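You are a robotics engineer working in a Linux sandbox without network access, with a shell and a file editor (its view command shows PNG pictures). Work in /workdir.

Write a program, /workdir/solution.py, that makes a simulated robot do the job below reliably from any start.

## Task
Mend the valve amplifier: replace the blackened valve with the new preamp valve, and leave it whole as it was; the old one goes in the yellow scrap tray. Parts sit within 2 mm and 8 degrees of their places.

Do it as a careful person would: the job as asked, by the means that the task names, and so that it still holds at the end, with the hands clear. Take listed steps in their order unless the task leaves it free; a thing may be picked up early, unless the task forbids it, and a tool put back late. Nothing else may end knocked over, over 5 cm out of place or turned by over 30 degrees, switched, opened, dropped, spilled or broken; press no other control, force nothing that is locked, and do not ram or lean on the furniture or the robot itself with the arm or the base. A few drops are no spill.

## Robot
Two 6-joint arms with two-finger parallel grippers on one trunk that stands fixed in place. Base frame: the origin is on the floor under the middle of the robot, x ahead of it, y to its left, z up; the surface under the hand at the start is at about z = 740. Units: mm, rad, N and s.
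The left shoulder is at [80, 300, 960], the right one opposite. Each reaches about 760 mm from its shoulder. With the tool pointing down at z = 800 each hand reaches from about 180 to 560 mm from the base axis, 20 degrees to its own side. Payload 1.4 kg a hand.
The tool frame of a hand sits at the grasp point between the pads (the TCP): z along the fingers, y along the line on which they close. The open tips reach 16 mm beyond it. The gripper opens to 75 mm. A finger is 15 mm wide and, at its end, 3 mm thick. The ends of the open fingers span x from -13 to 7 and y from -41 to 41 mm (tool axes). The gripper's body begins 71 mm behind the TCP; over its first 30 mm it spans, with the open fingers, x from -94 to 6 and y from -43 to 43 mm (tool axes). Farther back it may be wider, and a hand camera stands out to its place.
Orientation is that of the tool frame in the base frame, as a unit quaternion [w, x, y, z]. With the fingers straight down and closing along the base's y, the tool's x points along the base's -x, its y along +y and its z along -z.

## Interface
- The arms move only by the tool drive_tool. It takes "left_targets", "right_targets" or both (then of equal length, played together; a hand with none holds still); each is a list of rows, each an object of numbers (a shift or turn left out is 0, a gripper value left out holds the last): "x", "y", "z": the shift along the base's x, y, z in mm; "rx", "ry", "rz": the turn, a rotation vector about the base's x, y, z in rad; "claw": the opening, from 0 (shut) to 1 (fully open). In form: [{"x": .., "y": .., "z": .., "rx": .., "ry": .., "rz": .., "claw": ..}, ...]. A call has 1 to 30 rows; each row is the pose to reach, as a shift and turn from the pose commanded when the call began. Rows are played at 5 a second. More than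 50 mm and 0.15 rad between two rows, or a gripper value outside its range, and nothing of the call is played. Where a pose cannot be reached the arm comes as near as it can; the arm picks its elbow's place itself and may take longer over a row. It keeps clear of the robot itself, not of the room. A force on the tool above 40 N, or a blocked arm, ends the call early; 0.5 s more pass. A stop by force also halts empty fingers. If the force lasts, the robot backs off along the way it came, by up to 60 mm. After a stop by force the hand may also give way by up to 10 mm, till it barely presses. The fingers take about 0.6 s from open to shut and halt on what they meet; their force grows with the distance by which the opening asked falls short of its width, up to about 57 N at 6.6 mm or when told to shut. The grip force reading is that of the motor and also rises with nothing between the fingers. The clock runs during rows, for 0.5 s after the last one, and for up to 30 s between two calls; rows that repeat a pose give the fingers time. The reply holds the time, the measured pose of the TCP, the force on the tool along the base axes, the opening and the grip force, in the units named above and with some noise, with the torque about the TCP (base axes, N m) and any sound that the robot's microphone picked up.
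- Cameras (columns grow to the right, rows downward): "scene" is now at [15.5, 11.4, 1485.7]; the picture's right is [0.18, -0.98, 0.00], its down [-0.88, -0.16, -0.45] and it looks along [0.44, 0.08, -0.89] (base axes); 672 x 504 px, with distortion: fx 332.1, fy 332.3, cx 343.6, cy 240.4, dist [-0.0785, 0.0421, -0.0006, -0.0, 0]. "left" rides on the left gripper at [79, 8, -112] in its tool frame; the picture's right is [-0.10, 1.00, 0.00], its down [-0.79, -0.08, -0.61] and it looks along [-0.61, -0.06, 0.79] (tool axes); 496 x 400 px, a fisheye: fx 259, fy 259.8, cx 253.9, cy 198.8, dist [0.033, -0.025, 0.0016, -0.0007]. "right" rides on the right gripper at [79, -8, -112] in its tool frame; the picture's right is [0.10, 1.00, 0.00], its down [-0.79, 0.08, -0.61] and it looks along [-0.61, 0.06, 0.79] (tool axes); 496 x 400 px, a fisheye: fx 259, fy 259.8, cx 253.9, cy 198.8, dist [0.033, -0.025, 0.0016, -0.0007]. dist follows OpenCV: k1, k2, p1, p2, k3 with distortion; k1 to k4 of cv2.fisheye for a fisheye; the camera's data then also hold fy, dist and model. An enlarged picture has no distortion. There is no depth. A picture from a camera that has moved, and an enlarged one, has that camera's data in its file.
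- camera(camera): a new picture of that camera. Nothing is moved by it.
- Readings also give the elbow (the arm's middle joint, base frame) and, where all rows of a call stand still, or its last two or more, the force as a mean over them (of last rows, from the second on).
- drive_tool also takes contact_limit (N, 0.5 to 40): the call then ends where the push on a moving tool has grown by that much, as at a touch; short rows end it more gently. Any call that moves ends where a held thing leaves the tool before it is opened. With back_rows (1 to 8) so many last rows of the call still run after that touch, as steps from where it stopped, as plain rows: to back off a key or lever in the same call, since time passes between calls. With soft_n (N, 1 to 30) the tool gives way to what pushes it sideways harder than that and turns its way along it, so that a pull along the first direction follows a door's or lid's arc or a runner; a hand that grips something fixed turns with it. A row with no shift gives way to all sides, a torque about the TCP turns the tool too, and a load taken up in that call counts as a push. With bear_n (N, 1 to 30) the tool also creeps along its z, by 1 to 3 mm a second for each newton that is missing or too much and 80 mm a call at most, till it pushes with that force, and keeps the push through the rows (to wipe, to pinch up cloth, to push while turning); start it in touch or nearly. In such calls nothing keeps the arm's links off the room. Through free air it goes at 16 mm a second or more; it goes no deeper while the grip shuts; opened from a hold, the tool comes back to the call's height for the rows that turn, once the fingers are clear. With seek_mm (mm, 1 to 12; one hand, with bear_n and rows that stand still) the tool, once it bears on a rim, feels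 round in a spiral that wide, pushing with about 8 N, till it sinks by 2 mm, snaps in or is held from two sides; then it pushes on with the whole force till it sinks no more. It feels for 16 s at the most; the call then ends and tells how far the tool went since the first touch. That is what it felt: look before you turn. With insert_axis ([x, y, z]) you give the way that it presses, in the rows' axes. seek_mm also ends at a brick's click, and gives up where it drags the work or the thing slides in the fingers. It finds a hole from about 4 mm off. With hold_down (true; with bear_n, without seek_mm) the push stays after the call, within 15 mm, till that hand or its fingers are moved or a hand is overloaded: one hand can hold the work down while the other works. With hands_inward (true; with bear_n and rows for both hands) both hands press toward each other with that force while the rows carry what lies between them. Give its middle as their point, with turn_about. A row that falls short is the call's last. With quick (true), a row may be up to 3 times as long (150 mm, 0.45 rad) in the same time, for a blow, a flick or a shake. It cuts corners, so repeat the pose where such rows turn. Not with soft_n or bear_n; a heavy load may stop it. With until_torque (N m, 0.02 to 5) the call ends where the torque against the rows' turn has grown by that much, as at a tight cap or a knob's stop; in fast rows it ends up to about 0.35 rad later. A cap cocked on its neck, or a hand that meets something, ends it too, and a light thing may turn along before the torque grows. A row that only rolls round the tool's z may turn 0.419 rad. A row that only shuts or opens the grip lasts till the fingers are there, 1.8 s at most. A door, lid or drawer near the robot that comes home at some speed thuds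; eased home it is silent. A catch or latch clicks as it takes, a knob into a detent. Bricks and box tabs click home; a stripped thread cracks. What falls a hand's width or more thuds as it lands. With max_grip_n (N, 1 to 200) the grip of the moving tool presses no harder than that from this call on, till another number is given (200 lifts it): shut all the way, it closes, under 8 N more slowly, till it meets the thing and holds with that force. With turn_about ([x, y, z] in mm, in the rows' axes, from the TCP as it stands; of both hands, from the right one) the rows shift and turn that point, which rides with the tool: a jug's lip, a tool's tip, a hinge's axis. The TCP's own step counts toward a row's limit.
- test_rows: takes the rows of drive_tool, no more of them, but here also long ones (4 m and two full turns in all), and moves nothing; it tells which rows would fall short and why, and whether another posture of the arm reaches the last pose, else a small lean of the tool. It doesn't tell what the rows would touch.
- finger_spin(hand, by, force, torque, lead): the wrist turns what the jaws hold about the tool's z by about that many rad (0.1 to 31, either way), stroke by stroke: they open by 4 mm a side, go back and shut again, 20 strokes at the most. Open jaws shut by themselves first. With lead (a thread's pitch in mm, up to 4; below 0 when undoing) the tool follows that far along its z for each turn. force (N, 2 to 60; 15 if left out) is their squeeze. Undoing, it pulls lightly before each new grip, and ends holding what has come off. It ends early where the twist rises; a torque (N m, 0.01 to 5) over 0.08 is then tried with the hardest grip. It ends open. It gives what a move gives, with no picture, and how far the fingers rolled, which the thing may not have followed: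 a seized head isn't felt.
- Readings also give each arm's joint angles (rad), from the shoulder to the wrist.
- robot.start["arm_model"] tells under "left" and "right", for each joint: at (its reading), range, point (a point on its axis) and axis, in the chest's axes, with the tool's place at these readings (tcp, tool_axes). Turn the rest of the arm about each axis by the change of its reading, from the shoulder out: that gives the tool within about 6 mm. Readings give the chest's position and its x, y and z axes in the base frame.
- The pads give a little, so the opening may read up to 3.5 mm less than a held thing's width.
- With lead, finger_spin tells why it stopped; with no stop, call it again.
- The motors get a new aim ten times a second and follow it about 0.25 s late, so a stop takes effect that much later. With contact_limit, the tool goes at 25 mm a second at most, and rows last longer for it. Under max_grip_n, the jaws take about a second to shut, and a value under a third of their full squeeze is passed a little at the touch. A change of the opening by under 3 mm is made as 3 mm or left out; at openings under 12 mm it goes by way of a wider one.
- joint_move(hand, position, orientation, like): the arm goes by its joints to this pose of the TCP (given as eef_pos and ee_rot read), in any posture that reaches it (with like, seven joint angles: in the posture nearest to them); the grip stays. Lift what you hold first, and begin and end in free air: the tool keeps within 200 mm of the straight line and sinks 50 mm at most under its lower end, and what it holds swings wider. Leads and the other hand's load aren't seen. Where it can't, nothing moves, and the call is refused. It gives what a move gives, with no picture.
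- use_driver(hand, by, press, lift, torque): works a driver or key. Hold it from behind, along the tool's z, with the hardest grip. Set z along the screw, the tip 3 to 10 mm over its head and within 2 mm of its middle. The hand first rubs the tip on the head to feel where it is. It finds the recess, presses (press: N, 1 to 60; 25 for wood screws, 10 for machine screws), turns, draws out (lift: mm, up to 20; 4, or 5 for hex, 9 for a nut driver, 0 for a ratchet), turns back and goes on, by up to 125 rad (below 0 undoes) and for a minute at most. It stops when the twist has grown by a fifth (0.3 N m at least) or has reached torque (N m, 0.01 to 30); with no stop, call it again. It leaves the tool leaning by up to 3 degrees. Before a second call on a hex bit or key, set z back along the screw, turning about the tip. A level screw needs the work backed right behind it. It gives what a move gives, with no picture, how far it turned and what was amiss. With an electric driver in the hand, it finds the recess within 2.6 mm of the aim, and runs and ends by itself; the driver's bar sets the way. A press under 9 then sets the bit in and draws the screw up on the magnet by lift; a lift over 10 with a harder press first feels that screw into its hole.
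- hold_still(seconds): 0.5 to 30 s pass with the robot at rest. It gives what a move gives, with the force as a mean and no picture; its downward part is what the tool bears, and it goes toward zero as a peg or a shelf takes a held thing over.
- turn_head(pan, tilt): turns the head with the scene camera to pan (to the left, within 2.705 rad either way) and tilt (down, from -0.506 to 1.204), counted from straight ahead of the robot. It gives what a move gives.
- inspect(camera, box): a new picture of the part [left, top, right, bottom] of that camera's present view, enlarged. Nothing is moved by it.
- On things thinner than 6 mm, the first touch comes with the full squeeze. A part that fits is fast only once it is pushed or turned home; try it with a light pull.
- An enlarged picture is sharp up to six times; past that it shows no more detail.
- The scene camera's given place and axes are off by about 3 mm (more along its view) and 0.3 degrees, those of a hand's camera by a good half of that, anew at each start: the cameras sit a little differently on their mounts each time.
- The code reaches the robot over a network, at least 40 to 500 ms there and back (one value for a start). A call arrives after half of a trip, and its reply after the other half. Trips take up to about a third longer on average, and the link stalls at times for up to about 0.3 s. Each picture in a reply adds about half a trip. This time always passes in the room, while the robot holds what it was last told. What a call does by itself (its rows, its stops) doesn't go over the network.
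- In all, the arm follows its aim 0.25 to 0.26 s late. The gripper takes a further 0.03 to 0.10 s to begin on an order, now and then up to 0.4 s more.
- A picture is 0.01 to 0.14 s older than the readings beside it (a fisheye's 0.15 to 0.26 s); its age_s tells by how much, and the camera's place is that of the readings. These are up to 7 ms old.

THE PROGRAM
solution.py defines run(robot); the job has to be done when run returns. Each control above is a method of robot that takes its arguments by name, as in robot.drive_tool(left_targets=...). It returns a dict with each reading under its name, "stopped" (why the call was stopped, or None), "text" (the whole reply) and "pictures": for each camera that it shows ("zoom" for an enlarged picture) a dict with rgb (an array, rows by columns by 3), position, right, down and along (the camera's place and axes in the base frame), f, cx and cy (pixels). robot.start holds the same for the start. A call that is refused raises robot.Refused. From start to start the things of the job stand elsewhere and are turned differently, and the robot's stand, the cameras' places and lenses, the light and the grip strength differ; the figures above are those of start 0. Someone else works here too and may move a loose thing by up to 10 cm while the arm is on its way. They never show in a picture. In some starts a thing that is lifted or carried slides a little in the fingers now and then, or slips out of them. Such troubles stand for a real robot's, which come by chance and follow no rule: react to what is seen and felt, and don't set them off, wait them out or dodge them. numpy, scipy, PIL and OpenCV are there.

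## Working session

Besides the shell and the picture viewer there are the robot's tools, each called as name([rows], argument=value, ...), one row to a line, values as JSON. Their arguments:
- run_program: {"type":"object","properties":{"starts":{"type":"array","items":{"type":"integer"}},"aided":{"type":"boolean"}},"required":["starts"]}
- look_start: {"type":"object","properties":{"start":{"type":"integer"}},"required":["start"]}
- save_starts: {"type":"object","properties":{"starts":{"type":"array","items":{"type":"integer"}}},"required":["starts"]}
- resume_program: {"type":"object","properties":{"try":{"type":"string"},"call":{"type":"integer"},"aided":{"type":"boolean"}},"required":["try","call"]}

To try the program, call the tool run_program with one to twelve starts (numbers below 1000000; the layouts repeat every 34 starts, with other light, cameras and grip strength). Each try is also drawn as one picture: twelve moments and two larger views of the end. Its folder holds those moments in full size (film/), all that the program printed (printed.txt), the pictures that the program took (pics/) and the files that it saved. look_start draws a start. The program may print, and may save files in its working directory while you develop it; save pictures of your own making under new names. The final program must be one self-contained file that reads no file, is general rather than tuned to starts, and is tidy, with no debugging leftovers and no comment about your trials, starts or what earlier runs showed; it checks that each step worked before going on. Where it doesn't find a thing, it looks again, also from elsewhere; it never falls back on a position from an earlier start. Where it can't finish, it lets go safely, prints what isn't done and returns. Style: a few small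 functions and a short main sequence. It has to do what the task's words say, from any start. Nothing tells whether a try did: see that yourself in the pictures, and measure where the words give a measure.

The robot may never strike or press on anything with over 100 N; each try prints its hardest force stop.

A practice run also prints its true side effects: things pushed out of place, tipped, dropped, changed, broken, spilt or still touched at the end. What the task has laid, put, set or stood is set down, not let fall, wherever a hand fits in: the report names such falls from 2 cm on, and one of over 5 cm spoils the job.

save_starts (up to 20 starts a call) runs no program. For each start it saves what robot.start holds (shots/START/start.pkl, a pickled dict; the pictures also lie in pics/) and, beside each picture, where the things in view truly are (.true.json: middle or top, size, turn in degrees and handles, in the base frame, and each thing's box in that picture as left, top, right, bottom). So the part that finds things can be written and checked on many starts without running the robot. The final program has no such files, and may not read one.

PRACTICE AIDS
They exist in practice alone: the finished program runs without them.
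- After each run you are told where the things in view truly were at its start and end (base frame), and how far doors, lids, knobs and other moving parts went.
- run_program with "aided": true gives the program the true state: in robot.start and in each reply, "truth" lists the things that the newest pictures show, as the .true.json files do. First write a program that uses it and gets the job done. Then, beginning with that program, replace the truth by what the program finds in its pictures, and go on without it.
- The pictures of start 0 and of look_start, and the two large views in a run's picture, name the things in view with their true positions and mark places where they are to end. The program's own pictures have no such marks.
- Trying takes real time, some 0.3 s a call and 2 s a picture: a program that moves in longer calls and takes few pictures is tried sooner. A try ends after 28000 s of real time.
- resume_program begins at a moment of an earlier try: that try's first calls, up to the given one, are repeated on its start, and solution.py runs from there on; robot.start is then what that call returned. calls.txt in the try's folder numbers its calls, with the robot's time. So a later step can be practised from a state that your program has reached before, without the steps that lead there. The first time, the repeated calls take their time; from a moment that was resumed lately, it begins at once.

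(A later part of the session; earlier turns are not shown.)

```bash
cd /workdir && cat dev/p3_models.py dev/p4_arm.py dev/p5_job.py dev/pz_debug.py
```

```text
# ---------------------------------------------------------------- the things of the job
# Each model has its origin in the middle of its foot, x away from its front, z up. The amplifier's origin is on
# its deck under the middle valve; a valve's is under its base, where the pins begin.

COLOUR = {name: np.array(rgb, float) for name, rgb in dict(
    mat=(78, 100, 82), red=(112, 58, 56), cream=(105, 102, 80), black=(42, 42, 42), grey=(66, 64, 64),
    steel=(135, 133, 130), white=(185, 185, 180), wood=(165, 128, 82), yellow=(185, 148, 45), brown=(88, 56, 36),
    glass=(80, 74, 72)).items()}

CHASSIS = [box((-49.5, 110), (-140, 140), (-56, 0), "red", rounding=2.5),
           box((-51.5, -49.5), (-129.5, 129.5), (-45.2, -6), "cream"),
           *(box((-64, -50), (y - 10, y + 10), (-40, -20), "black", traced=False) for y in (-10, 40)),
           box((66.5, 89.5), (46, 110), (0, 46), "grey"), box((57, 99), (55, 103), (0, 42), "grey", traced=False),
           box((66.5, 89.5), (-114, -30), (0, 58), "grey"), box((57, 99), (-106, -38), (0, 54), "grey", traced=False),
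           cylinder(78, 8, 16, (0, 48), "red", traced=False), cylinder(78, 8, 16, (49.9, 50), "white")]
DECK = [*(cylinder(-25.3, y, 2.5, (0.2, 0.3), "white") for y in (-70, 0, 70)),
        *(box((-33, 33), (y - 6, y + 6), (0, 11), "steel", traced=False) for y in (-104, 104)),
        cylinder(0, 0, 16, (0, 76), "glass", traced=False), cylinder(0, -70, 16, (0, 68), "glass", traced=False)]
COLLAR = [cylinder(0, 70, 18.1, (8.9, 9), "white")]
CAGE = [box((-35.5, 35.5), (-111.8, 111.8), (0, 92), "black"), box((-7, 7), (-42, 42), (108, 118), "steel", rounding=2.5)]
CAN = [cylinder(0, 0, 20.4, (0, 62), "glass", traced=False), cylinder(0, 0, 20.5, (62.5, 64.5), "white"),
       cylinder(0, 0, 6.8, (65.4, 65.5), "black")]
STAND = [box((-40, 40), (-40, 40), (0, 24), "wood", rounding=3)]
TRAY = [box((-55, 55), (-75, 75), (0, 30), "yellow", rounding=8)]
DOT = placed([cylinder(0, 0, 2.5, (15.6, 15.7), "white")], shift(z=11) @ spin(Y, -90))
VALVE = [cylinder(0, 0, 15.5, (0, 20), "brown", rounding=1), *DOT, cylinder(0, 0, 14, (20, 58), "glass", rounding=0, traced=False)]
SOCKET = shift(y=70)
IN_STAND = shift(z=22)
DECK_HEIGHT = 62


def gripper(width):
    """The hand in its own frame, as far as it hides things from its camera."""
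    fingers = [box((x, 7), (side * width / 2, side * (width / 2 + thick)), zs, "black", traced=False) for side in (-1, 1)
               for x, thick, zs in ((-13, 4, (-5, 16)), (-30, 8, (-35, -5)), (-70, 12, (-71, -35)))]
    return [*fingers, box((-94, 8), (-50, 50), (-140, -69), "black", traced=False)]


def grip(height, heading, lean):
    """Tool pose that takes an upright thing at this height, the fingers leaning toward the heading."""
    return shift(z=height) @ spin(Z, heading) @ spin(Y, 180 - lean)


# ---------------------------------------------------------------- the arms

class Trouble(Exception):
    """A step did not work."""


class Arm:
    """One arm. Its readings are off by some mm and degrees; `error` is that offset, as last seen by its camera."""

    def __init__(self, robot, side):
        self.robot, self.side = robot, side
        self.error, self.doubt = np.zeros(6), np.array([7, 7, 7, 3, 3, 3.0])
        self.gain = View(robot.start["pictures"][side]).gain
        self.part = self.held = None
        self.note(robot.start)

    def note(self, reply):
        turn = Rotation.from_quat(np.roll(reply[self.side + "_ee_rot"], -1)).as_rotvec()
        self.read = pose(reply[self.side + "_eef_pos"], turn)
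        self.force, self.width = np.array(reply[self.side + "_force"]), reply[self.side + "_grip_width"]
        self.reply = reply

    @property
    def tool(self):
        return moved(self.read, self.error)

    def drive(self, step, count=1, rest=1, opening=None, **options):
        """Shift and turn the commanded pose by this step in so many rows, then stand still for some more."""
        shares = np.minimum(np.arange(1, count + rest + 1) / count, 1)
        rows = [dict(zip(("x", "y", "z", "rx", "ry", "rz"), map(float, share * step))) for share in shares]
        if opening is not None:
            rows = [dict(row, claw=min(1.0, opening / 75)) for row in rows]
        self.note(self.robot.drive_tool(**{self.side + "_targets": rows}, **options))

    def move(self, target, pace=25, opening=None):
        """Straight to the target, by about `pace` mm a row."""
        step = gap(self.read, moved(target, -self.error))
        count = max(1, np.linalg.norm(step[:3]) / pace, np.linalg.norm(step[3:]) / 0.09)
        self.drive(step, int(min(28, np.ceil(count))), opening=opening)

    def settle(self, target, within=0.8, pace=10):
        """Move, then work off what friction and sag leave of the way."""
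        for _ in range(7):
            miss = gap(self.tool, target)
            if np.linalg.norm(miss[:3]) < within and np.linalg.norm(miss[3:]) < within * DEG:
                break
            self.move(target, pace)

    def travel(self, target, height, opening=None):
        """Up to a safe height, across, and down to the target."""
        over = lambda T: shift(z=max(0, height - T[2, 3])) @ T
        if self.tool[2, 3] < height - 10:
            self.move(over(self.tool), 15)
        self.move(over(target), opening=opening)
        if target[2, 3] < height - 1:
            self.settle(over(target), 5)
            self.move(target, 15)

    def set_opening(self, opening, **options):
        self.drive(np.zeros(6), 3, opening=opening, **options)

    def look(self, at=None, size=0):
        """A picture of the hand camera, placed by the known error; enlarged about a point if one is given."""
        if at is None:
            view = self.wide = View(self.robot.camera(camera=self.side)["pictures"][self.side], self.gain)
        else:
            view = enlarged(self.robot, self.side, self.wide, at, size)
        view.shift_by(self.tool @ inv(self.read))
        return view

    def anchor(self, view, model, known):
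        """Learn the error from a thing whose true pose is known."""
        hand = placed(gripper(self.width), self.tool)
        if self.part:
            hand += placed(self.part.model, self.tool @ self.held, traced=False)
        found = fit(view, model + placed(hand, inv(known)), known, self.doubt, self.tool[:3, 3])
        if found.count < 70 or found.share < 0.5:
            return False
        view.shift_by(known @ inv(found.pose))
        self.error = gap(self.read, known @ inv(found.pose) @ self.tool)
        self.doubt = np.array([3, 3, 3, 1, 1, 1.0])
        return True


def enlarged(robot, camera, wide, at, size):
    """A new, enlarged picture of the region of this size (mm) about a point; `wide` is the camera's whole view."""
    half = 0.5 * size * wide.f[0] / np.linalg.norm(at - wide.eye) * wide.size / wide.size[0]
    middle = np.clip(wide.project(at), half, wide.size - half)
    reply = robot.inspect(camera=camera, box=[int(v) for v in (*(middle - half), *(middle + half))])
    return View(reply["pictures"]["zoom"], wide.gain)


# ---------------------------------------------------------------- the job

Part = namedtuple("Part", "name model grip width opening squeeze")
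CAGE_PART = Part("cage", CAGE, grip(114, -90, 45), 14, 50, 200)
CAN_PART = Part("shield can", CAN, grip(46, -10, 22), 41, 68, 30)
OLD_VALVE = Part("blackened valve", VALVE, grip(42, 42, 45), 28, 52, 30)
NEW_VALVE = Part("new valve", VALVE, grip(41, -10, 22), 28, 56, 35)


class Bench:
    """What is known of the things on the table."""

    def __init__(self, robot):
        self.robot, self.left, self.right = robot, Arm(robot, "left"), Arm(robot, "right")
        self.amp, self.on_amp = None, CAGE

    def scene(self):
        self.wide = View(self.robot.camera(camera="scene")["pictures"]["scene"])
        return self.wide

    def close_up(self, at, size):
        return enlarged(self.robot, "scene", self.wide, at, size)

    def on_table(self, x, y):
        return self.amp @ shift(x, y, -DECK_HEIGHT)

    def level(self, height):
        return self.amp[2, 3] + height

    def hand_view(self, arm):
        view = arm.look()
        arm.anchor(view, CHASSIS + self.on_amp, self.amp)
        return view


def park(arm, height=950):
    side = 1 if arm.side == "left" else -1
    arm.travel(shift(270, side * 420) @ grip(950, 0, 22), height)


def find_amplifier(bench):
    eye = bench.robot.start["pictures"]["scene"]["position"]
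    bench.robot.turn_head(pan=0.05, tilt=float(np.arctan2(eye[2] - 780, 430 - eye[0])))
    found = find(bench.scene(), CHASSIS + CAGE, shift(430, 30, 802), (170, 250), range(-30, 31, 6))
    view = bench.close_up(apply(found.pose, (20, 0, 20)), 380)
    bench.amp = fit(view, CHASSIS + CAGE, found.pose, (3, 3, 3, 0, 0, 1)).pose


def see_part(bench, arm, part, T, spread=(4, 4, 2, 0, 0, 0)):
    view = bench.hand_view(arm)
    hand = placed(gripper(arm.width), inv(T) @ arm.tool)
    return fit(view, part.model + hand, T, spread).pose


def take(bench, arm, part, T, height, fixed=True, spread=None):
    arm.travel(shift(z=60) @ T @ part.grip, height, part.opening)
    for above in (25, 0):
        if fixed:
            bench.hand_view(arm)
        else:
            T = see_part(bench, arm, part, T, spread)
        arm.settle(shift(z=above) @ T @ part.grip, 1.2 if above == 0 else 3)
    arm.set_opening(0, max_grip_n=part.squeeze)
    if fixed:
        bench.hand_view(arm)
    else:
        T = see_part(bench, arm, part, T, spread)
    arm.part, arm.held = part, inv(arm.tool) @ T


def lift(arm, rise):
    start = arm.tool
    for z in (8, 16, 30, rise):
        arm.move(shift(z=z) @ start, 4 if z <= 30 else 10)


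def lower(arm, goal, start, past=8, push=4):
    """Lower the held part onto its goal pose until it bears."""
    target = goal @ inv(arm.held)
    arm.settle(shift(z=start) @ target, 1.5)
    arm.drive(np.r_[0, 0, -2, 0, 0, 0], rest=2)
    free = arm.force[2]
    for _ in range(int((start + past) / 3)):
        step = gap(arm.tool, target)
        step[2] = -3
        arm.drive(step * [.5, .5, 1, .5, .5, .5], 2, rest=2)
        if arm.force[2] - free > push:
            break


def let_go(arm, rise=60):
    arm.set_opening(arm.part.opening)
    arm.part = None
    arm.move(shift(z=rise) @ arm.tool, 10)


def run(robot):
    bench = Bench(robot)
    left, right = bench.left, bench.right
    park(left), park(right)
    find_amplifier(bench)
    # cage
    left.travel(shift(y=120, z=90) @ bench.amp @ CAGE_PART.grip, bench.level(170))
    bench.hand_view(left)
    take(bench, left, CAGE_PART, bench.amp, bench.level(160))
    lift(left, 92)
    bench.on_amp = DECK + placed(CAN, SOCKET)
    aside = bench.on_table(-135, -170)
    left.move(bench.amp @ shift(-135, -60, 92) @ inv(left.held), 15)
    left.move(shift(z=50) @ aside @ inv(left.held), 15)
    lower(left, aside, 12)
    let_go(left)
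    # can
    take(bench, left, CAN_PART, bench.amp @ SOCKET, bench.level(125))
    lift(left, 75)
    bench.on_amp = DECK + placed(VALVE, SOCKET)
    can = bench.on_table(-125, 110)
    left.travel(shift(z=30) @ can @ inv(left.held), bench.level(120))
    lower(left, can, 12)
    let_go(left)
    park(left)
    # old valve
    tray = find(bench.scene(), TRAY, bench.on_table(60, -270), (180, 180), range(-90, 90, 10)).pose
    stand = find(bench.wide, STAND, bench.on_table(50, 260), (180, 180), range(-45, 45, 10)).pose
    take(bench, right, OLD_VALVE, bench.amp @ SOCKET, bench.level(125))
    lift(right, 60)
    bench.on_amp = DECK + COLLAR
    right.move(shift(z=10) @ bench.amp @ shift(-60, 0, 60) @ inv(right.held))
    right.move(shift(*tray[:3, 3]) @ grip(190, 10, 25))
    right.move(shift(*tray[:3, 3]) @ grip(90, 10, 15))
    right.look()
    T = shift(*tray[:3, 3]) @ spin(Z, 10)
    for x, z in ((-5, 60), (-5, 52), (3, 46), (10, 38), (15, 30), (19, 24)):
        right.move(T @ shift(x) @ grip(z, 0, 15), 4)
    right.look()
    let_go(right, 100)
    park(right)
    # new valve
    left.travel(shift(z=80) @ stand @ IN_STAND @ NEW_VALVE.grip, bench.level(125), 56)
    for above in (30, 0):
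        view = bench.hand_view(left)
        stand = fit(view, STAND + placed(VALVE, IN_STAND) + placed(gripper(left.width), inv(stand) @ left.tool), stand, (5, 5, 2, .5, .5, 3)).pose
        left.settle(shift(z=above) @ stand @ IN_STAND @ NEW_VALVE.grip)
    left.set_opening(0, max_grip_n=NEW_VALVE.squeeze)
    view = bench.hand_view(left)
    stand = fit(view, STAND + placed(VALVE, IN_STAND) + placed(gripper(left.width), inv(stand) @ left.tool), stand, (2, 2, 2, .5, .5, 1)).pose
    left.part, left.held = NEW_VALVE, inv(left.tool) @ stand @ IN_STAND
    left.look(apply(left.tool @ left.held, (0, 0, 25)), 90)
    lift(left, 50)
    left.travel(shift(z=30) @ bench.amp @ SOCKET @ inv(left.held), bench.level(100))
    for _ in range(2):
        bench.hand_view(left)
        left.settle(shift(z=22) @ bench.amp @ SOCKET @ inv(left.held))
    bench.hand_view(left)
    left.look(apply(left.tool @ left.held, (0, 0, 20)), 100)
    print("STATE", repr((bench.amp.tolist(), left.error.tolist(), left.held.tolist(), left.gain.tolist())))


# ---- development logging
import pickle, sys, time
np.set_printoptions(precision=1, suppress=True, linewidth=200)
STD = ("t:", "left_", "right_", "chest", "head pan", "left joints allow", "right joints allow")
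NCALL = [0]
def s6(g): return np.r_[g[:3], g[3:] / DEG]
def p6(T): return np.r_[T[:3, 3], Rotation.from_matrix(T[:3, :3]).as_rotvec() / DEG]
def where():
    f = sys._getframe(2); names = []
    while f and f.f_code.co_name != "run" and len(names) < 6:
        names.append(f.f_code.co_name); f = f.f_back
    return "<".join(n for n in names if n not in ("<genexpr>", "<lambda>"))
_drive = Arm.drive
def drive(self, step, count=1, rest=1, opening=None, **o):
    before = self.read
    _drive(self, step, count, rest, opening, **o)
    r = self.reply
    extra = [l for l in r["text"].split("\n") if not l.startswith(STD)]
    print(f"#{NCALL[0]} {r['t']} {self.side[0]} {where()} tool", self.tool[:3, 3], "cmd", s6(step), "short", s6(step - gap(before, self.read)), "F", self.force, "w", self.width, r[self.side + "_grip_force"], *extra)
Arm.drive = drive
_fit = fit
NF = [0]
def fit(view, model, guess, spread, pivot=None, backdrop="mat", spacing=4.0):
    r = _fit(view, model, guess, spread, pivot, backdrop, spacing)
    NF[0] += 1
    print(f"   fit{NF[0]} {where()} pose", p6(r.pose), "d", s6(gap(guess, r.pose)), f"share {r.share:.2f} n {r.count}")
    if not hasattr(view, "tag"):
        view.tag = NF[0]
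        cv2.imwrite(f"view{view.tag}.png", np.clip(view.rgb[..., ::-1] * 0.75, 0, 255).astype(np.uint8))
    d = {k: v for k, v in view.__dict__.items() if k not in ("rgb",)}
    with open("fits.pkl", "ab") as f:
        pickle.dump((NF[0], where(), d, [tuple(s) for s in model], guess, spread, pivot, backdrop, spacing, tuple(r)), f)
    return r
class Counting:
    def __init__(s, robot): s.r = robot; s.start = robot.start; s.Refused = robot.Refused
    def __getattr__(s, k):
        f = getattr(s.r, k)
        def g(**kw):
            NCALL[0] += 1
            r = f(**kw)
            if "truth" in r and r.get("pictures"):
                print("      truth", "; ".join(f"{t['name']} {t['centre']} {t['yaw']} {t['tilt']}" for t in r["truth"] if "centre" in t and t["name"] in ("preamp valve", "blackened valve", "shield can", "valve cage", "valve stand")))
            return r
        return g
_run = run
def run(robot): _run(Counting(robot))
```

```bash
cd /workdir && cat dev/tools.py dev/bundle.py dev/kin.py dev/mont.py; ls runs runs/007_start0 runs/007_start0/pics; tail -n 45 runs/007_start0/printed.txt
```

```text
import json,pickle,sys,os,glob
from PIL import Image
np.set_printoptions(precision=2,suppress=True,linewidth=170)
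def load(path):
    if not path.startswith('/'): path='/workdir/runs/'+path
    d=json.load(open(path.replace('.png','.json')));d['rgb']=np.array(Image.open(path).convert('RGB'));return d
def draw(view,model,T,k=2,backdrop='mat',spacing=4.,crop=None,im=None):
    if im is None: im=cv2.resize((255*np.clip(view.rgb/255,0,1)**.75).astype(np.uint8),None,fx=k,fy=k,interpolation=cv2.INTER_CUBIC)
    e=visible_edges(view,model,T,backdrop,spacing)
    if len(e.points):
        f,w=nearest_edges(view,e,2)
        for p,a,b in zip(e.pixels,f,w):
            cv2.circle(im,tuple(np.rint(((p+.5)*k-.5)*16).astype(int)),int(8*k+4),(0,255,0) if b>.2 and abs(a)<1.2 else (255,255,0) if b>.2 else (255,0,255),-1,cv2.LINE_AA,4)
    if crop:
        lo=np.maximum(e.pixels.min(0)-crop,0)*k;hi=(e.pixels.max(0)+crop)*k;im=im[int(lo[1]):int(hi[1]),int(lo[0]):int(hi[0])]
    return im
def sheet(ims,cols,w,out='/workdir/pics/a.png',asp=.78,labels=None):
    h=int(w*asp);W=Image.new('RGB',(cols*w,-(-len(ims)//cols)*h))
    for i,im in enumerate(ims):
        im=Image.fromarray(im);k=min(w/im.width,h/im.height);im=np.array(im.resize((int(im.width*k),int(im.height*k)),Image.LANCZOS))
        if labels: cv2.putText(im,str(labels[i]),(3,14),0,.5,(0,255,255))
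        W.paste(Image.fromarray(im),((i%cols)*w,(i//cols)*h))
    W.save(out)
def show6(g): return np.r_[g[:3],g[3:]/DEG]
from scipy.spatial import cKDTree
def bundle(views,build,PAR,free,iters=6,reaches=(6,5,4,3,2,2,2,2),backdrop='mat',prior=3.,spacing=3.,extra=None):
    # views: list of [View,state,T]
    PAR=dict(PAR);P0=dict(PAR);n=len(free)
    for it in range(iters):
        reach=reaches[it];ex=[];rows=[];res=[];wts=[]
        for vi,(v,st,T) in enumerate(views):
            m=build(PAR,st);e=visible_edges(v,m,T,backdrop,spacing)
            f,w=nearest_edges(v,e,reach)
            J=np.zeros((len(f),n+6*len(views)))
            for k in range(6):
                s=np.zeros(6);s[k]=.01 if k<3 else .01*DEG
                J[:,n+6*vi+k]=((v.project(apply(moved(T,s)@inv(T),e.points))-e.pixels)*e.normals).sum(1)/.01
            eye=apply(inv(T),v.eye);loc=apply(inv(T),e.points)
            for j,name in enumerate(free):
                m2=build({**PAR,name:PAR[name]+.002},st)
                ch=[b for a,b in zip(m,m2) if b.traced and (abs(a.frame-b.frame).max()+abs(a.half-b.half).max()+abs(a.rounding-b.rounding)>1e-9)]
                if not ch: continue
                pts=np.vstack([b.outline(eye,spacing)[0] for b in ch])
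                if not len(pts): continue
                d,i=cKDTree(pts).query(loc);ok=d<.006
                J[ok,j]=((v.project(apply(T,pts[i[ok]]))-e.pixels[ok])*e.normals[ok]).sum(1)/.002
            rows.append(J);res.append(f);wts.append(w)
        if extra:
            for a,b,sig in extra:
                # pose of view a equals pose of view b (index) or a fixed pose
                g=show6(gap(views[a][2],views[b][2] if isinstance(b,int) else b));Jx=np.zeros((6,n+6*len(views)))
                Jx[:,n+6*a:n+6*a+6]=np.eye(6)
                if isinstance(b,int):Jx[:,n+6*b:n+6*b+6]=-np.eye(6)
                ex.append((Jx/np.array(sig)[:,None],g/sig))
        Je=np.vstack([e[0] for e in ex]) if ex else np.zeros((1,n+6*len(views)));fe=np.concatenate([e[1] for e in ex]) if ex else np.zeros(1)
        J=np.vstack(rows);f=np.concatenate(res);w0=np.concatenate(wts);x=np.zeros(J.shape[1])
        lam=np.r_[np.full(n,1/prior**2),np.full(6*len(views),1e-3)];off=np.r_[[PAR[k]-P0[k] for k in free],np.zeros(6*len(views))]
        for sc in np.geomspace(reach,.25*reach+.2,6):
            w=w0/(1+((f-J@x)/sc)**2)**2;H=(J.T*w)@J+np.diag(lam)+Je.T@Je;x=np.linalg.solve(H,(J.T*w)@f-lam*off+Je.T@fe)
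        for j,name in enumerate(free):PAR[name]+=x[j]
        for vi,V in enumerate(views):V[2]=moved(V[2],x[n+6*vi:n+6*vi+6]*[1,1,1,DEG,DEG,DEG])
        r=f-J@x
        if it==iters-1:print(it,'med',np.median(abs(r[w0>.3])).round(3),'inl',((abs(r)<1)&(w0>.2)).mean().round(3))
    sd=np.sqrt(np.diag(np.linalg.inv(H)))
    print(', '.join(f'{k}={PAR[k]:.2f}({s:.2f})' for k,s in zip(free,sd)))
    return PAR
import numpy as np, pickle
from scipy.spatial.transform import Rotation as Rot
def rot(v): return Rot.from_rotvec(v).as_matrix()
def rotvec(R): return Rot.from_matrix(R).as_rotvec()
class Kin:
    def __init__(s,start,hand):
        m=start['arm_model'][hand]; c=np.array(start['chest position'])
        k=[0,1,3,4,5,6]
        s.at=np.array(m['at'])[k]; s.rng=np.array(m['range'])[k]; s.pt=np.array(m['point'])[k]+c; s.ax=np.array(m['axis'])[k]
        s.ax/=np.linalg.norm(s.ax,axis=1)[:,None]
        s.p=np.array(m['tcp'])+c; s.R=Rot.from_matrix(np.array(m['tool_axes']).T).as_matrix()
    def fk(s,q):
        R=np.eye(3);t=np.zeros(3);A=[];P=[]
        for i in range(6):
            a=R@s.ax[i];p=R@s.pt[i]+t;A.append(a);P.append(p)
            Q=rot(a*(q[i]-s.at[i]));R=Q@R;t=Q@(t-p)+p
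        p=R@s.p+t;A=np.array(A);P=np.array(P)
        return p,R@s.R,np.vstack([np.cross(A,p-P).T,A.T]),P
    def ik(s,p,R,q=None):
        q=s.at.copy() if q is None else q.copy()
        for i in range(100):
            pp,RR,J,_=s.fk(q);e=np.r_[p-pp,200*rotvec(R@RR.T)];J[3:]*=200
            if np.linalg.norm(e)<.05:break
            d=np.linalg.solve(J.T@J+30*np.eye(6),J.T@e);d*=min(1,.3/abs(d).max())
            q=np.clip(q+d,s.rng[:,0],s.rng[:,1])
        return q,np.linalg.norm(e)
DOWN=np.diag([-1.,1,-1])
def pose(yaw,lean=0):
    # lean>0: fingers point toward heading 'yaw'
    return rot([0,0,np.radians(yaw)])@rot([0,-np.radians(lean),0])@DOWN
if __name__=='__main__':
    st=pickle.load(open('shots/0/start.pkl','rb'));L=Kin(st,'left');Rr=Kin(st,'right')
    np.set_printoptions(precision=2,suppress=True,linewidth=150)
    def ok(K,p,R):
        q,e=K.ik(np.array(p,float),R)
        m=min((q-K.rng[:,0]).min(),(K.rng[:,1]-q).min())
        return f'{m:.2f}' if e<.5 else ' -- '
    amps=[(377,-20),(377,130),(427,-20),(427,80),(477,30),(477,80),(477,-20),(477,130)]
    print(amps)
    for name,K,yaw in(('L',L,-90),('R',Rr,90),('L',L,90),('R',Rr,-90)):
      for lean in(-30,0,15,30,45,60):
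        print('cage',name,yaw,lean,[ok(K,(x,y,912),pose(yaw,lean))+'/'+ok(K,(x,y,1005),pose(yaw,lean)) for x,y in amps])
    for name,K,yaws in(('L',L,(0,-30)),('R',Rr,(30,45,60))):
     for yaw in yaws:
      for lean in(0,15,30,45,60):
        print('can',name,yaw,lean,[ok(K,(x,y+70,845),pose(yaw,lean))+'/'+ok(K,(x,y+70,925),pose(yaw,lean)) for x,y in amps])
import sys,glob,os
from PIL import Image,ImageDraw
# mont.py out cols w files...
out,cols,w=sys.argv[1],int(sys.argv[2]),int(sys.argv[3]);fs=sys.argv[4:]
h=int(w*.78);rows=-(-len(fs)//cols)
W=Image.new('RGB',(cols*w,rows*h))
for i,f in enumerate(fs):
    im=Image.open(f).convert('RGB');k=min(w/im.width,h/im.height);im=im.resize((int(im.width*k),int(im.height*k)),Image.LANCZOS)
    if os.environ.get('G'): im=im.point(lambda v:255*(v/255)**float(os.environ['G']))
    ImageDraw.Draw(im).text((2,2),os.path.basename(f),fill=(255,255,0))
    W.paste(im,((i%cols)*w,(i//cols)*h))
W.save(out)
runs:
001_start0
003_start0
004_start0
005_start0
006_start0
007_start0

runs/007_start0:
calls.txt
film
film.png
fits.pkl
pics
printed.txt
solution.py
view1.png
view10.png
view11.png
view12.png
view18.png
view19.png
view20.png
view21.png
view23.png
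view25.png
view27.png
view28.png
view29.png
view4.png
view5.png
view6.png
view7.png
view8.png
view9.png

runs/007_start0/pics:
000_left.json
000_left.png
000_right.json
000_right.png
000_scene.json
000_scene.png
007_scene.json
007_scene.png
008_zoom.json
008_zoom.png
012_left.json
012_left.png
014_left.json
014_left.png
017_left.json
017_left.png
020_left.json
020_left.png
049_left.json
049_left.png
051_left.json
051_left.png
055_left.json
055_left.png
081_scene.json
081_scene.png
085_right.json
085_right.png
087_right.json
087_right.png
098_right.json
098_right.png
107_right.json
107_right.png
116_right.json
116_right.png
125_left.json
125_left.png
134_left.json
134_left.png
144_left.json
144_left.png
145_zoom.json
145_zoom.png
155_left.json
155_left.png
161_left.json
161_left.png
162_left.json
162_left.png
163_zoom.json
163_zoom.png
      truth valve cage [303.0, -130.0, 799.0] -90.0 0; preamp valve [483.0, 269.0, 784.0] -90.0 0; shield can [303.0, 142.0, 773.0] -95.0 0; blackened valve [506.0, -244.0, 760.0] -81.0 93; valve stand [483.0, 269.0, 752.0] -90.0 0
   fit21 anchor<hand_view pose [434.7  42.1 787.9   2.3  -1.3  -0.1] d [  4.   12.3 -14.6   2.3  -1.3  -0.2] share 0.83 n 175
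   fit22  pose [483.3 271.2 745.3  -0.1  -0.1   0. ] d [-5.   0.3  3.9 -0.1 -0.1  0.1] share 0.95 n 101
#101 191.8 l move<settle tool [484.2 269.4 839.4] cmd [  0.5   9.1 -50.3   2.3  -2.1  -0. ] short [-0.9  1.9 -1.1  0.7 -0.3 -0.8] F [-1.1  0.1  2.8] w 57.4 0.0
#102 193.1 l move<settle tool [482.7 271.7 836.8] cmd [-0.9  1.9 -1.1  0.7 -0.2 -0.8] short [ 0.6 -0.4  1.5  0.2 -0.2 -0.2] F [-0.3  0.6  2.4] w 57.4 0.2
#103 194.5 l move<settle tool [482.5 271.3 835.4] cmd [ 0.6 -0.4  1.5  0.2 -0.2 -0.2] short [ 0.8  0.   2.9 -0.3  0.1  0.1] F [ 0.7 -0.3 -0.8] w 57.4 0.0
#104 195.8 l move<settle tool [485.6 271.9 838.1] cmd [ 0.8  0.   2.9 -0.3  0.1  0.1] short [-2.3 -0.6  0.2 -0.3  0.6 -0. ] F [-0.9  0.1 -1.9] w 57.4 0.1
#105 197.2 l move<settle tool [484.4 272.2 838.4] cmd [-2.3 -0.6  0.2 -0.3  0.6 -0. ] short [-1.1 -0.9 -0.1 -0.3  0.2 -0. ] F [-0.2  0.3 -1.8] w 57.4 0.0
#106 198.5 l move<settle tool [484.3 271.9 839.5] cmd [-1.1 -0.9 -0.1 -0.3  0.2 -0. ] short [-1.  -0.6 -1.2  0.1 -0.1 -0.1] F [-2.3  0.3 -1.9] w 57.4 0.1
#107 199.9 l move<settle tool [483.5 271.2 839.1] cmd [-1.  -0.6 -1.2  0.1 -0.1 -0.1] short [-0.2  0.1 -0.8  0.  -0.1  0. ] F [ 3.4 -0.6  0.4] w 57.4 0.0
      truth valve cage [303.0, -130.0, 799.0] -90.0 0; preamp valve [483.0, 269.0, 784.0] -90.0 0; shield can [303.0, 142.0, 773.0] -95.0 0; blackened valve [506.0, -244.0, 760.0] -81.0 93; valve stand [483.0, 269.0, 752.0] -90.0 0
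   fit23 anchor<hand_view pose [431.2  28.5 805.6  -1.1  -0.3   0.4] d [ 0.4 -1.3  3.  -1.1 -0.3  0.3] share 0.71 n 136
   fit24  pose [484.  272.4 747.1   0.3  -0.1  -0.5] d [ 0.7  1.2  1.9  0.3  0.  -0.5] share 0.92 n 98
#109 202.5 l move<settle tool [481.9 271.9 812.9] cmd [ -0.6   0.6 -30.2  -0.7  -0.4  -0.2] short [ 2.   0.2 -2.8 -0.2 -0.4 -0.1] F [-0.8 -0.3  2.5] w 57.4 0.1
#110 203.9 l move<settle tool [482.5 272.5 809. ] cmd [ 2.   0.2 -2.8 -0.2 -0.4 -0.1] short [ 1.4 -0.4  1.1  0.1 -0.2 -0.1] F [-2.6 -0.4  1.2] w 57.4 0.0
#111 205.2 l move<settle tool [483.6 272.  809.3] cmd [ 1.4 -0.4  1.1  0.1 -0.2 -0.1] short [ 0.3  0.1  0.8  0.1 -0.1 -0.1] F [-4.1  0.9  1.4] w 57.4 0.0
#112 206.5 l move<settle tool [484.7 271.5 810.5] cmd [ 0.3  0.1  0.8  0.1 -0.1 -0.1] short [-0.8  0.6 -0.4  0.1  0.1  0.2] F [-1.2 -0.4  0.7] w 57.4 0.0
#113 207.8 l move<settle tool [483.2 272.4 809.2] cmd [-0.8  0.6 -0.4  0.1  0.1  0.2] short [ 0.7 -0.3  0.9  0.1  0.1  0.1] F [1.6 1.  0.1] w 57.4 0.0
#114 209.1 l move<settle tool [483.5 272.1 809.2] cmd [ 0.7 -0.3  0.9  0.1  0.1  0.1] short [ 0.4 -0.   0.9  0.1  0.1  0.1] F [-2.7  0.3  0.8] w 57.4 0.1
#115 210.5 l move<settle tool [488.4 270.4 813. ] cmd [ 0.4 -0.   0.9  0.1  0.1  0.1] short [-4.5  1.7 -2.9 -0.1  0.9  0.3] F [1.  0.9 0.7] w 57.4 0.0
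#116 213.4 l set_opening tool [488.5 271.1 812.7] cmd [0. 0. 0. 0. 0. 0.] short [-0.1 -0.7  0.3  0.  -0.  -0.1] F [-0.3 -0.5  2.2] w 27.7 33.6
      truth valve cage [303.0, -130.0, 799.0] -90.0 0; preamp valve [483.0, 270.0, 784.0] -90.0 0; shield can [303.0, 142.0, 773.0] -95.0 0; blackened valve [506.0, -244.0, 760.0] -81.0 93; valve stand [483.0, 269.0, 752.0] -90.0 0
   fit25 anchor<hand_view pose [431.1  28.2 801.4   0.9   0.4   0.1] d [ 0.4 -1.5 -1.1  0.9  0.4  0. ] share 0.64 n 107
   fit26  pose [483.8 272.6 744.5  -0.1  -0.1  -0.5] d [-0.2  0.2 -2.6 -0.4  0.  -0. ] share 0.91 n 96
      truth valve cage [303.0, -130.0, 799.0] -90.0 0; preamp valve [483.0, 270.0, 784.0] -90.0 0; shield can [303.0, 142.0, 773.0] -95.0 0; blackened valve [506.0, -244.0, 760.0] -81.0 93; valve stand [483.0, 269.0, 752.0] -90.0 0
#119 216.3 l move<lift tool [486.9 272.7 814.4] cmd [ 0.  0.  8. -0.  0. -0.] short [ 1.1  0.1  4.1 -0.  -0.2 -0. ] F [ 0.6  0.7 -3.5] w 27.7 33.6
#120 218.2 l move<lift tool [487.  273.6 826.2] cmd [ 1.1  0.1 12.1 -0.  -0.2 -0. ] short [ 1.  -0.8  0.3 -0.1 -0.5 -0.1] F [ 0.6 -0.3 -2.3] w 27.7 33.8
#121 220.1 l move<lift tool [488.3 272.6 840.7] cmd [ 1.  -0.8 14.3 -0.1 -0.5 -0.1] short [-0.3  0.2 -0.2 -0.   0.1  0.1] F [ 1.4 -0.3 -2.9] w 27.7 33.3
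#122 221.7 l move<lift tool [488.5 272.9 859. ] cmd [-0.3  0.2 19.8 -0.   0.1  0.1] short [-0.5 -0.1  1.5 -0.   0.1  0.1] F [ 0.2 -0.5 -2.5] w 27.7 32.8
#123 223.4 l move<travel tool [487.1 273.  902.6] cmd [ 0.   0.  43.5  0.  -0.  -0. ] short [ 1.4 -0.1 -0.1  0.  -0.  -0. ] F [-0.5  0.7 -3.2] w 27.7 33.6
#124 226.2 l move<travel tool [435.8  95.7 907.4] cmd [ -52.2 -173.    -0.1    0.     0.2    0.7] short [-0.9  4.3 -4.9  0.2  0.2  0.5] F [-3.3  3.5 -1.9] w 27.7 33.0
#125 227.5 l move<settle<travel tool [432.6 101.9 901.7] cmd [-0.9  4.3 -4.9  0.2  0.2  0.5] short [ 2.3 -1.9  0.8 -0.4 -0.7  0. ] F [-0.7  0.7 -0.4] w 27.7 32.9
#126 229.1 l move<travel tool [434.5 101.2 877.9] cmd [  2.3  -1.9 -25.1  -0.4  -0.8   0. ] short [ 0.4 -1.2 -1.3  0.  -0.1  0. ] F [0.3 0.  1.5] w 27.7 33.0
      truth valve cage [303.0, -130.0, 799.0] -90.0 0; preamp valve [431.0, 106.0, 850.0] -90.0 2; shield can [303.0, 142.0, 773.0] -95.0 0; blackened valve [506.0, -244.0, 760.0] -81.0 93; valve stand [483.0, 270.0, 752.0] -90.0 0
   fit27 anchor<hand_view pose [428.4  22.8 808.1  -2.    0.7   0.1] d [-2.3 -7.   5.5 -2.   0.7  0. ] share 0.87 n 284
#128 231.0 l move<settle tool [436.2 101.4 868.2] cmd [-1.  -5.8 -6.5 -2.   0.6 -0.1] short [-1.2 -1.5  0.4 -0.6  0.6 -0.3] F [-0.7  0.3  1.2] w 27.7 33.4
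#129 232.3 l move<settle tool [435.7  99.3 867.9] cmd [-1.2 -1.5  0.4 -0.6  0.6 -0.3] short [-0.7  0.6  0.7  0.1  0.2  0.1] F [-3.   1.5  0.8] w 27.7 33.3
#130 233.6 l move<settle tool [436.8  98.4 869.2] cmd [-0.7  0.6  0.7  0.1  0.2  0. ] short [-1.8  1.5 -0.6  0.5  0.3  0. ] F [-3.7  1.6 -0.8] w 27.7 33.6
#131 235.0 l move<settle tool [434.8  99.7 869.1] cmd [-1.8  1.5 -0.6  0.5  0.3  0. ] short [ 0.2  0.2 -0.5  0.1 -0.3 -0.1] F [ 1.2 -0.5  1. ] w 27.7 33.1
      truth valve cage [303.0, -130.0, 799.0] -90.0 0; preamp valve [429.0, 100.0, 843.0] -90.0 1; shield can [303.0, 142.0, 773.0] -95.0 0; blackened valve [506.0, -244.0, 760.0] -81.0 93; valve stand [483.0, 270.0, 752.0] -90.0 0
   fit28 anchor<hand_view pose [430.3  29.3 803.2  -0.1   0.1   0.1] d [-0.4 -0.4  0.7 -0.1  0.1 -0. ] share 0.85 n 277
      truth valve cage [303.0, -130.0, 799.0] -90.0 0; preamp valve [429.0, 100.0, 843.0] -90.0 1; shield can [303.0, 142.0, 773.0] -95.0 0; blackened valve [506.0, -244.0, 760.0] -81.0 93; valve stand [483.0, 270.0, 752.0] -90.0 0
   fit29 anchor<hand_view pose [430.8  29.8 802.5  -0.   -0.    0.1] d [ 0.  -0.  -0.1 -0.  -0.   0. ] share 0.84 n 278
      truth valve cage [303.0, -130.0, 799.0] -90.0 0; preamp valve [429.0, 100.0, 843.0] -90.0 1; shield can [303.0, 142.0, 773.0] -95.0 0; blackened valve [506.0, -244.0, 760.0] -81.0 93; valve stand [483.0, 270.0, 752.0] -90.0 0
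STATE ([[0.9999984417459865, -0.0017653627385521315, 0.0, 430.7206899514918], [0.0017653627385521315, 0.9999984417459865, 0.0, 29.75358931178763], [0.0, 0.0, 1.0, 802.5601646970574], [0.0, 0.0, 0.0, 1.0]], [4.112575451481234, 10.383670196464024, -8.264619798446574, 0.04177080794173432, 0.054952381207668974, -0.02631658811650592], [[-0.903772698219149, 0.16022714764323143, -0.39689062865201685, 21.386616436129707], [0.17623577968817442, 0.984340143988963, -0.003928217087797701, -0.7427233338733916], [0.3900459715358948, -0.07349654474804736, -0.9178575041904483, 38.739649653440694], [0.0, 0.0, 0.0, 1.0]], [1.1304347826086956, 1.1111111111111112, 1.0933333333333333])
```

View /workdir/runs/007_start0/film.png

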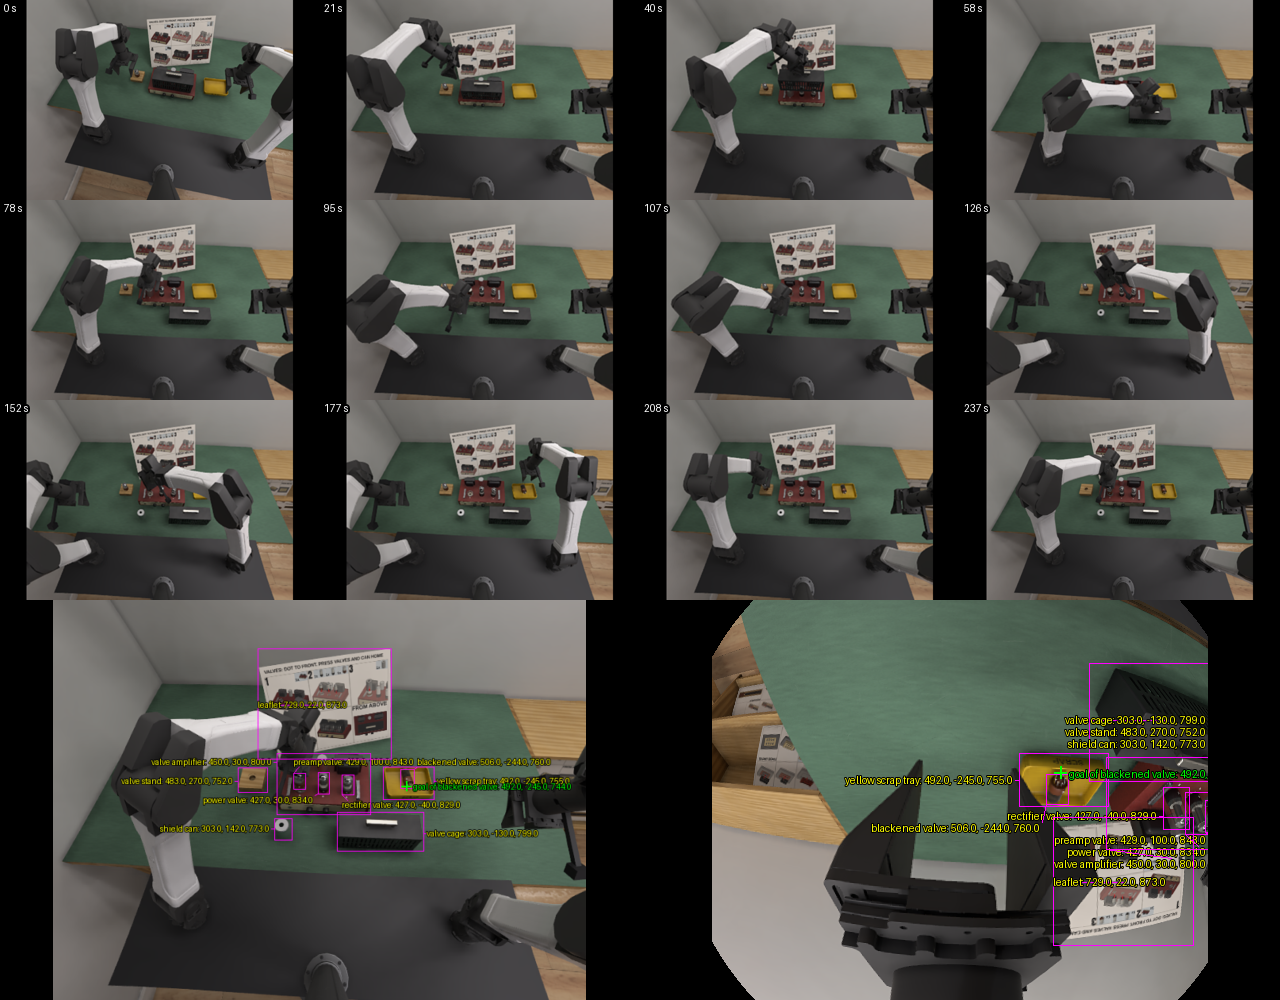

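```bash
cd /workdir && P=runs/007_start0/pics; G=0.8 python3 dev/mont.py pics/a.png 2 700 $P/144_left.png $P/145_zoom.png $P/162_left.png $P/163_zoom.png; tail -n 12 runs/007_start0/calls.txt; cat $P/163_zoom.json
```

```text
123 223.4 s drive_tool
124 226.2 s drive_tool
125 227.5 s drive_tool
126 229.1 s drive_tool
127 229.5 s camera
128 231.0 s drive_tool
129 232.3 s drive_tool
130 233.6 s drive_tool
131 235.0 s drive_tool
132 235.4 s camera
133 236.1 s camera
134 236.8 s inspect
{"position": [312.7, 116.5, 941.3], "right": [0.236, 0.9717, 0.0074], "down": [0.4173, -0.1082, 0.9023], "along": [0.8777, -0.2098, -0.4309], "f": 657.4, "cx": 255.3, "cy": 395.0, "age_s": 0.239}
```

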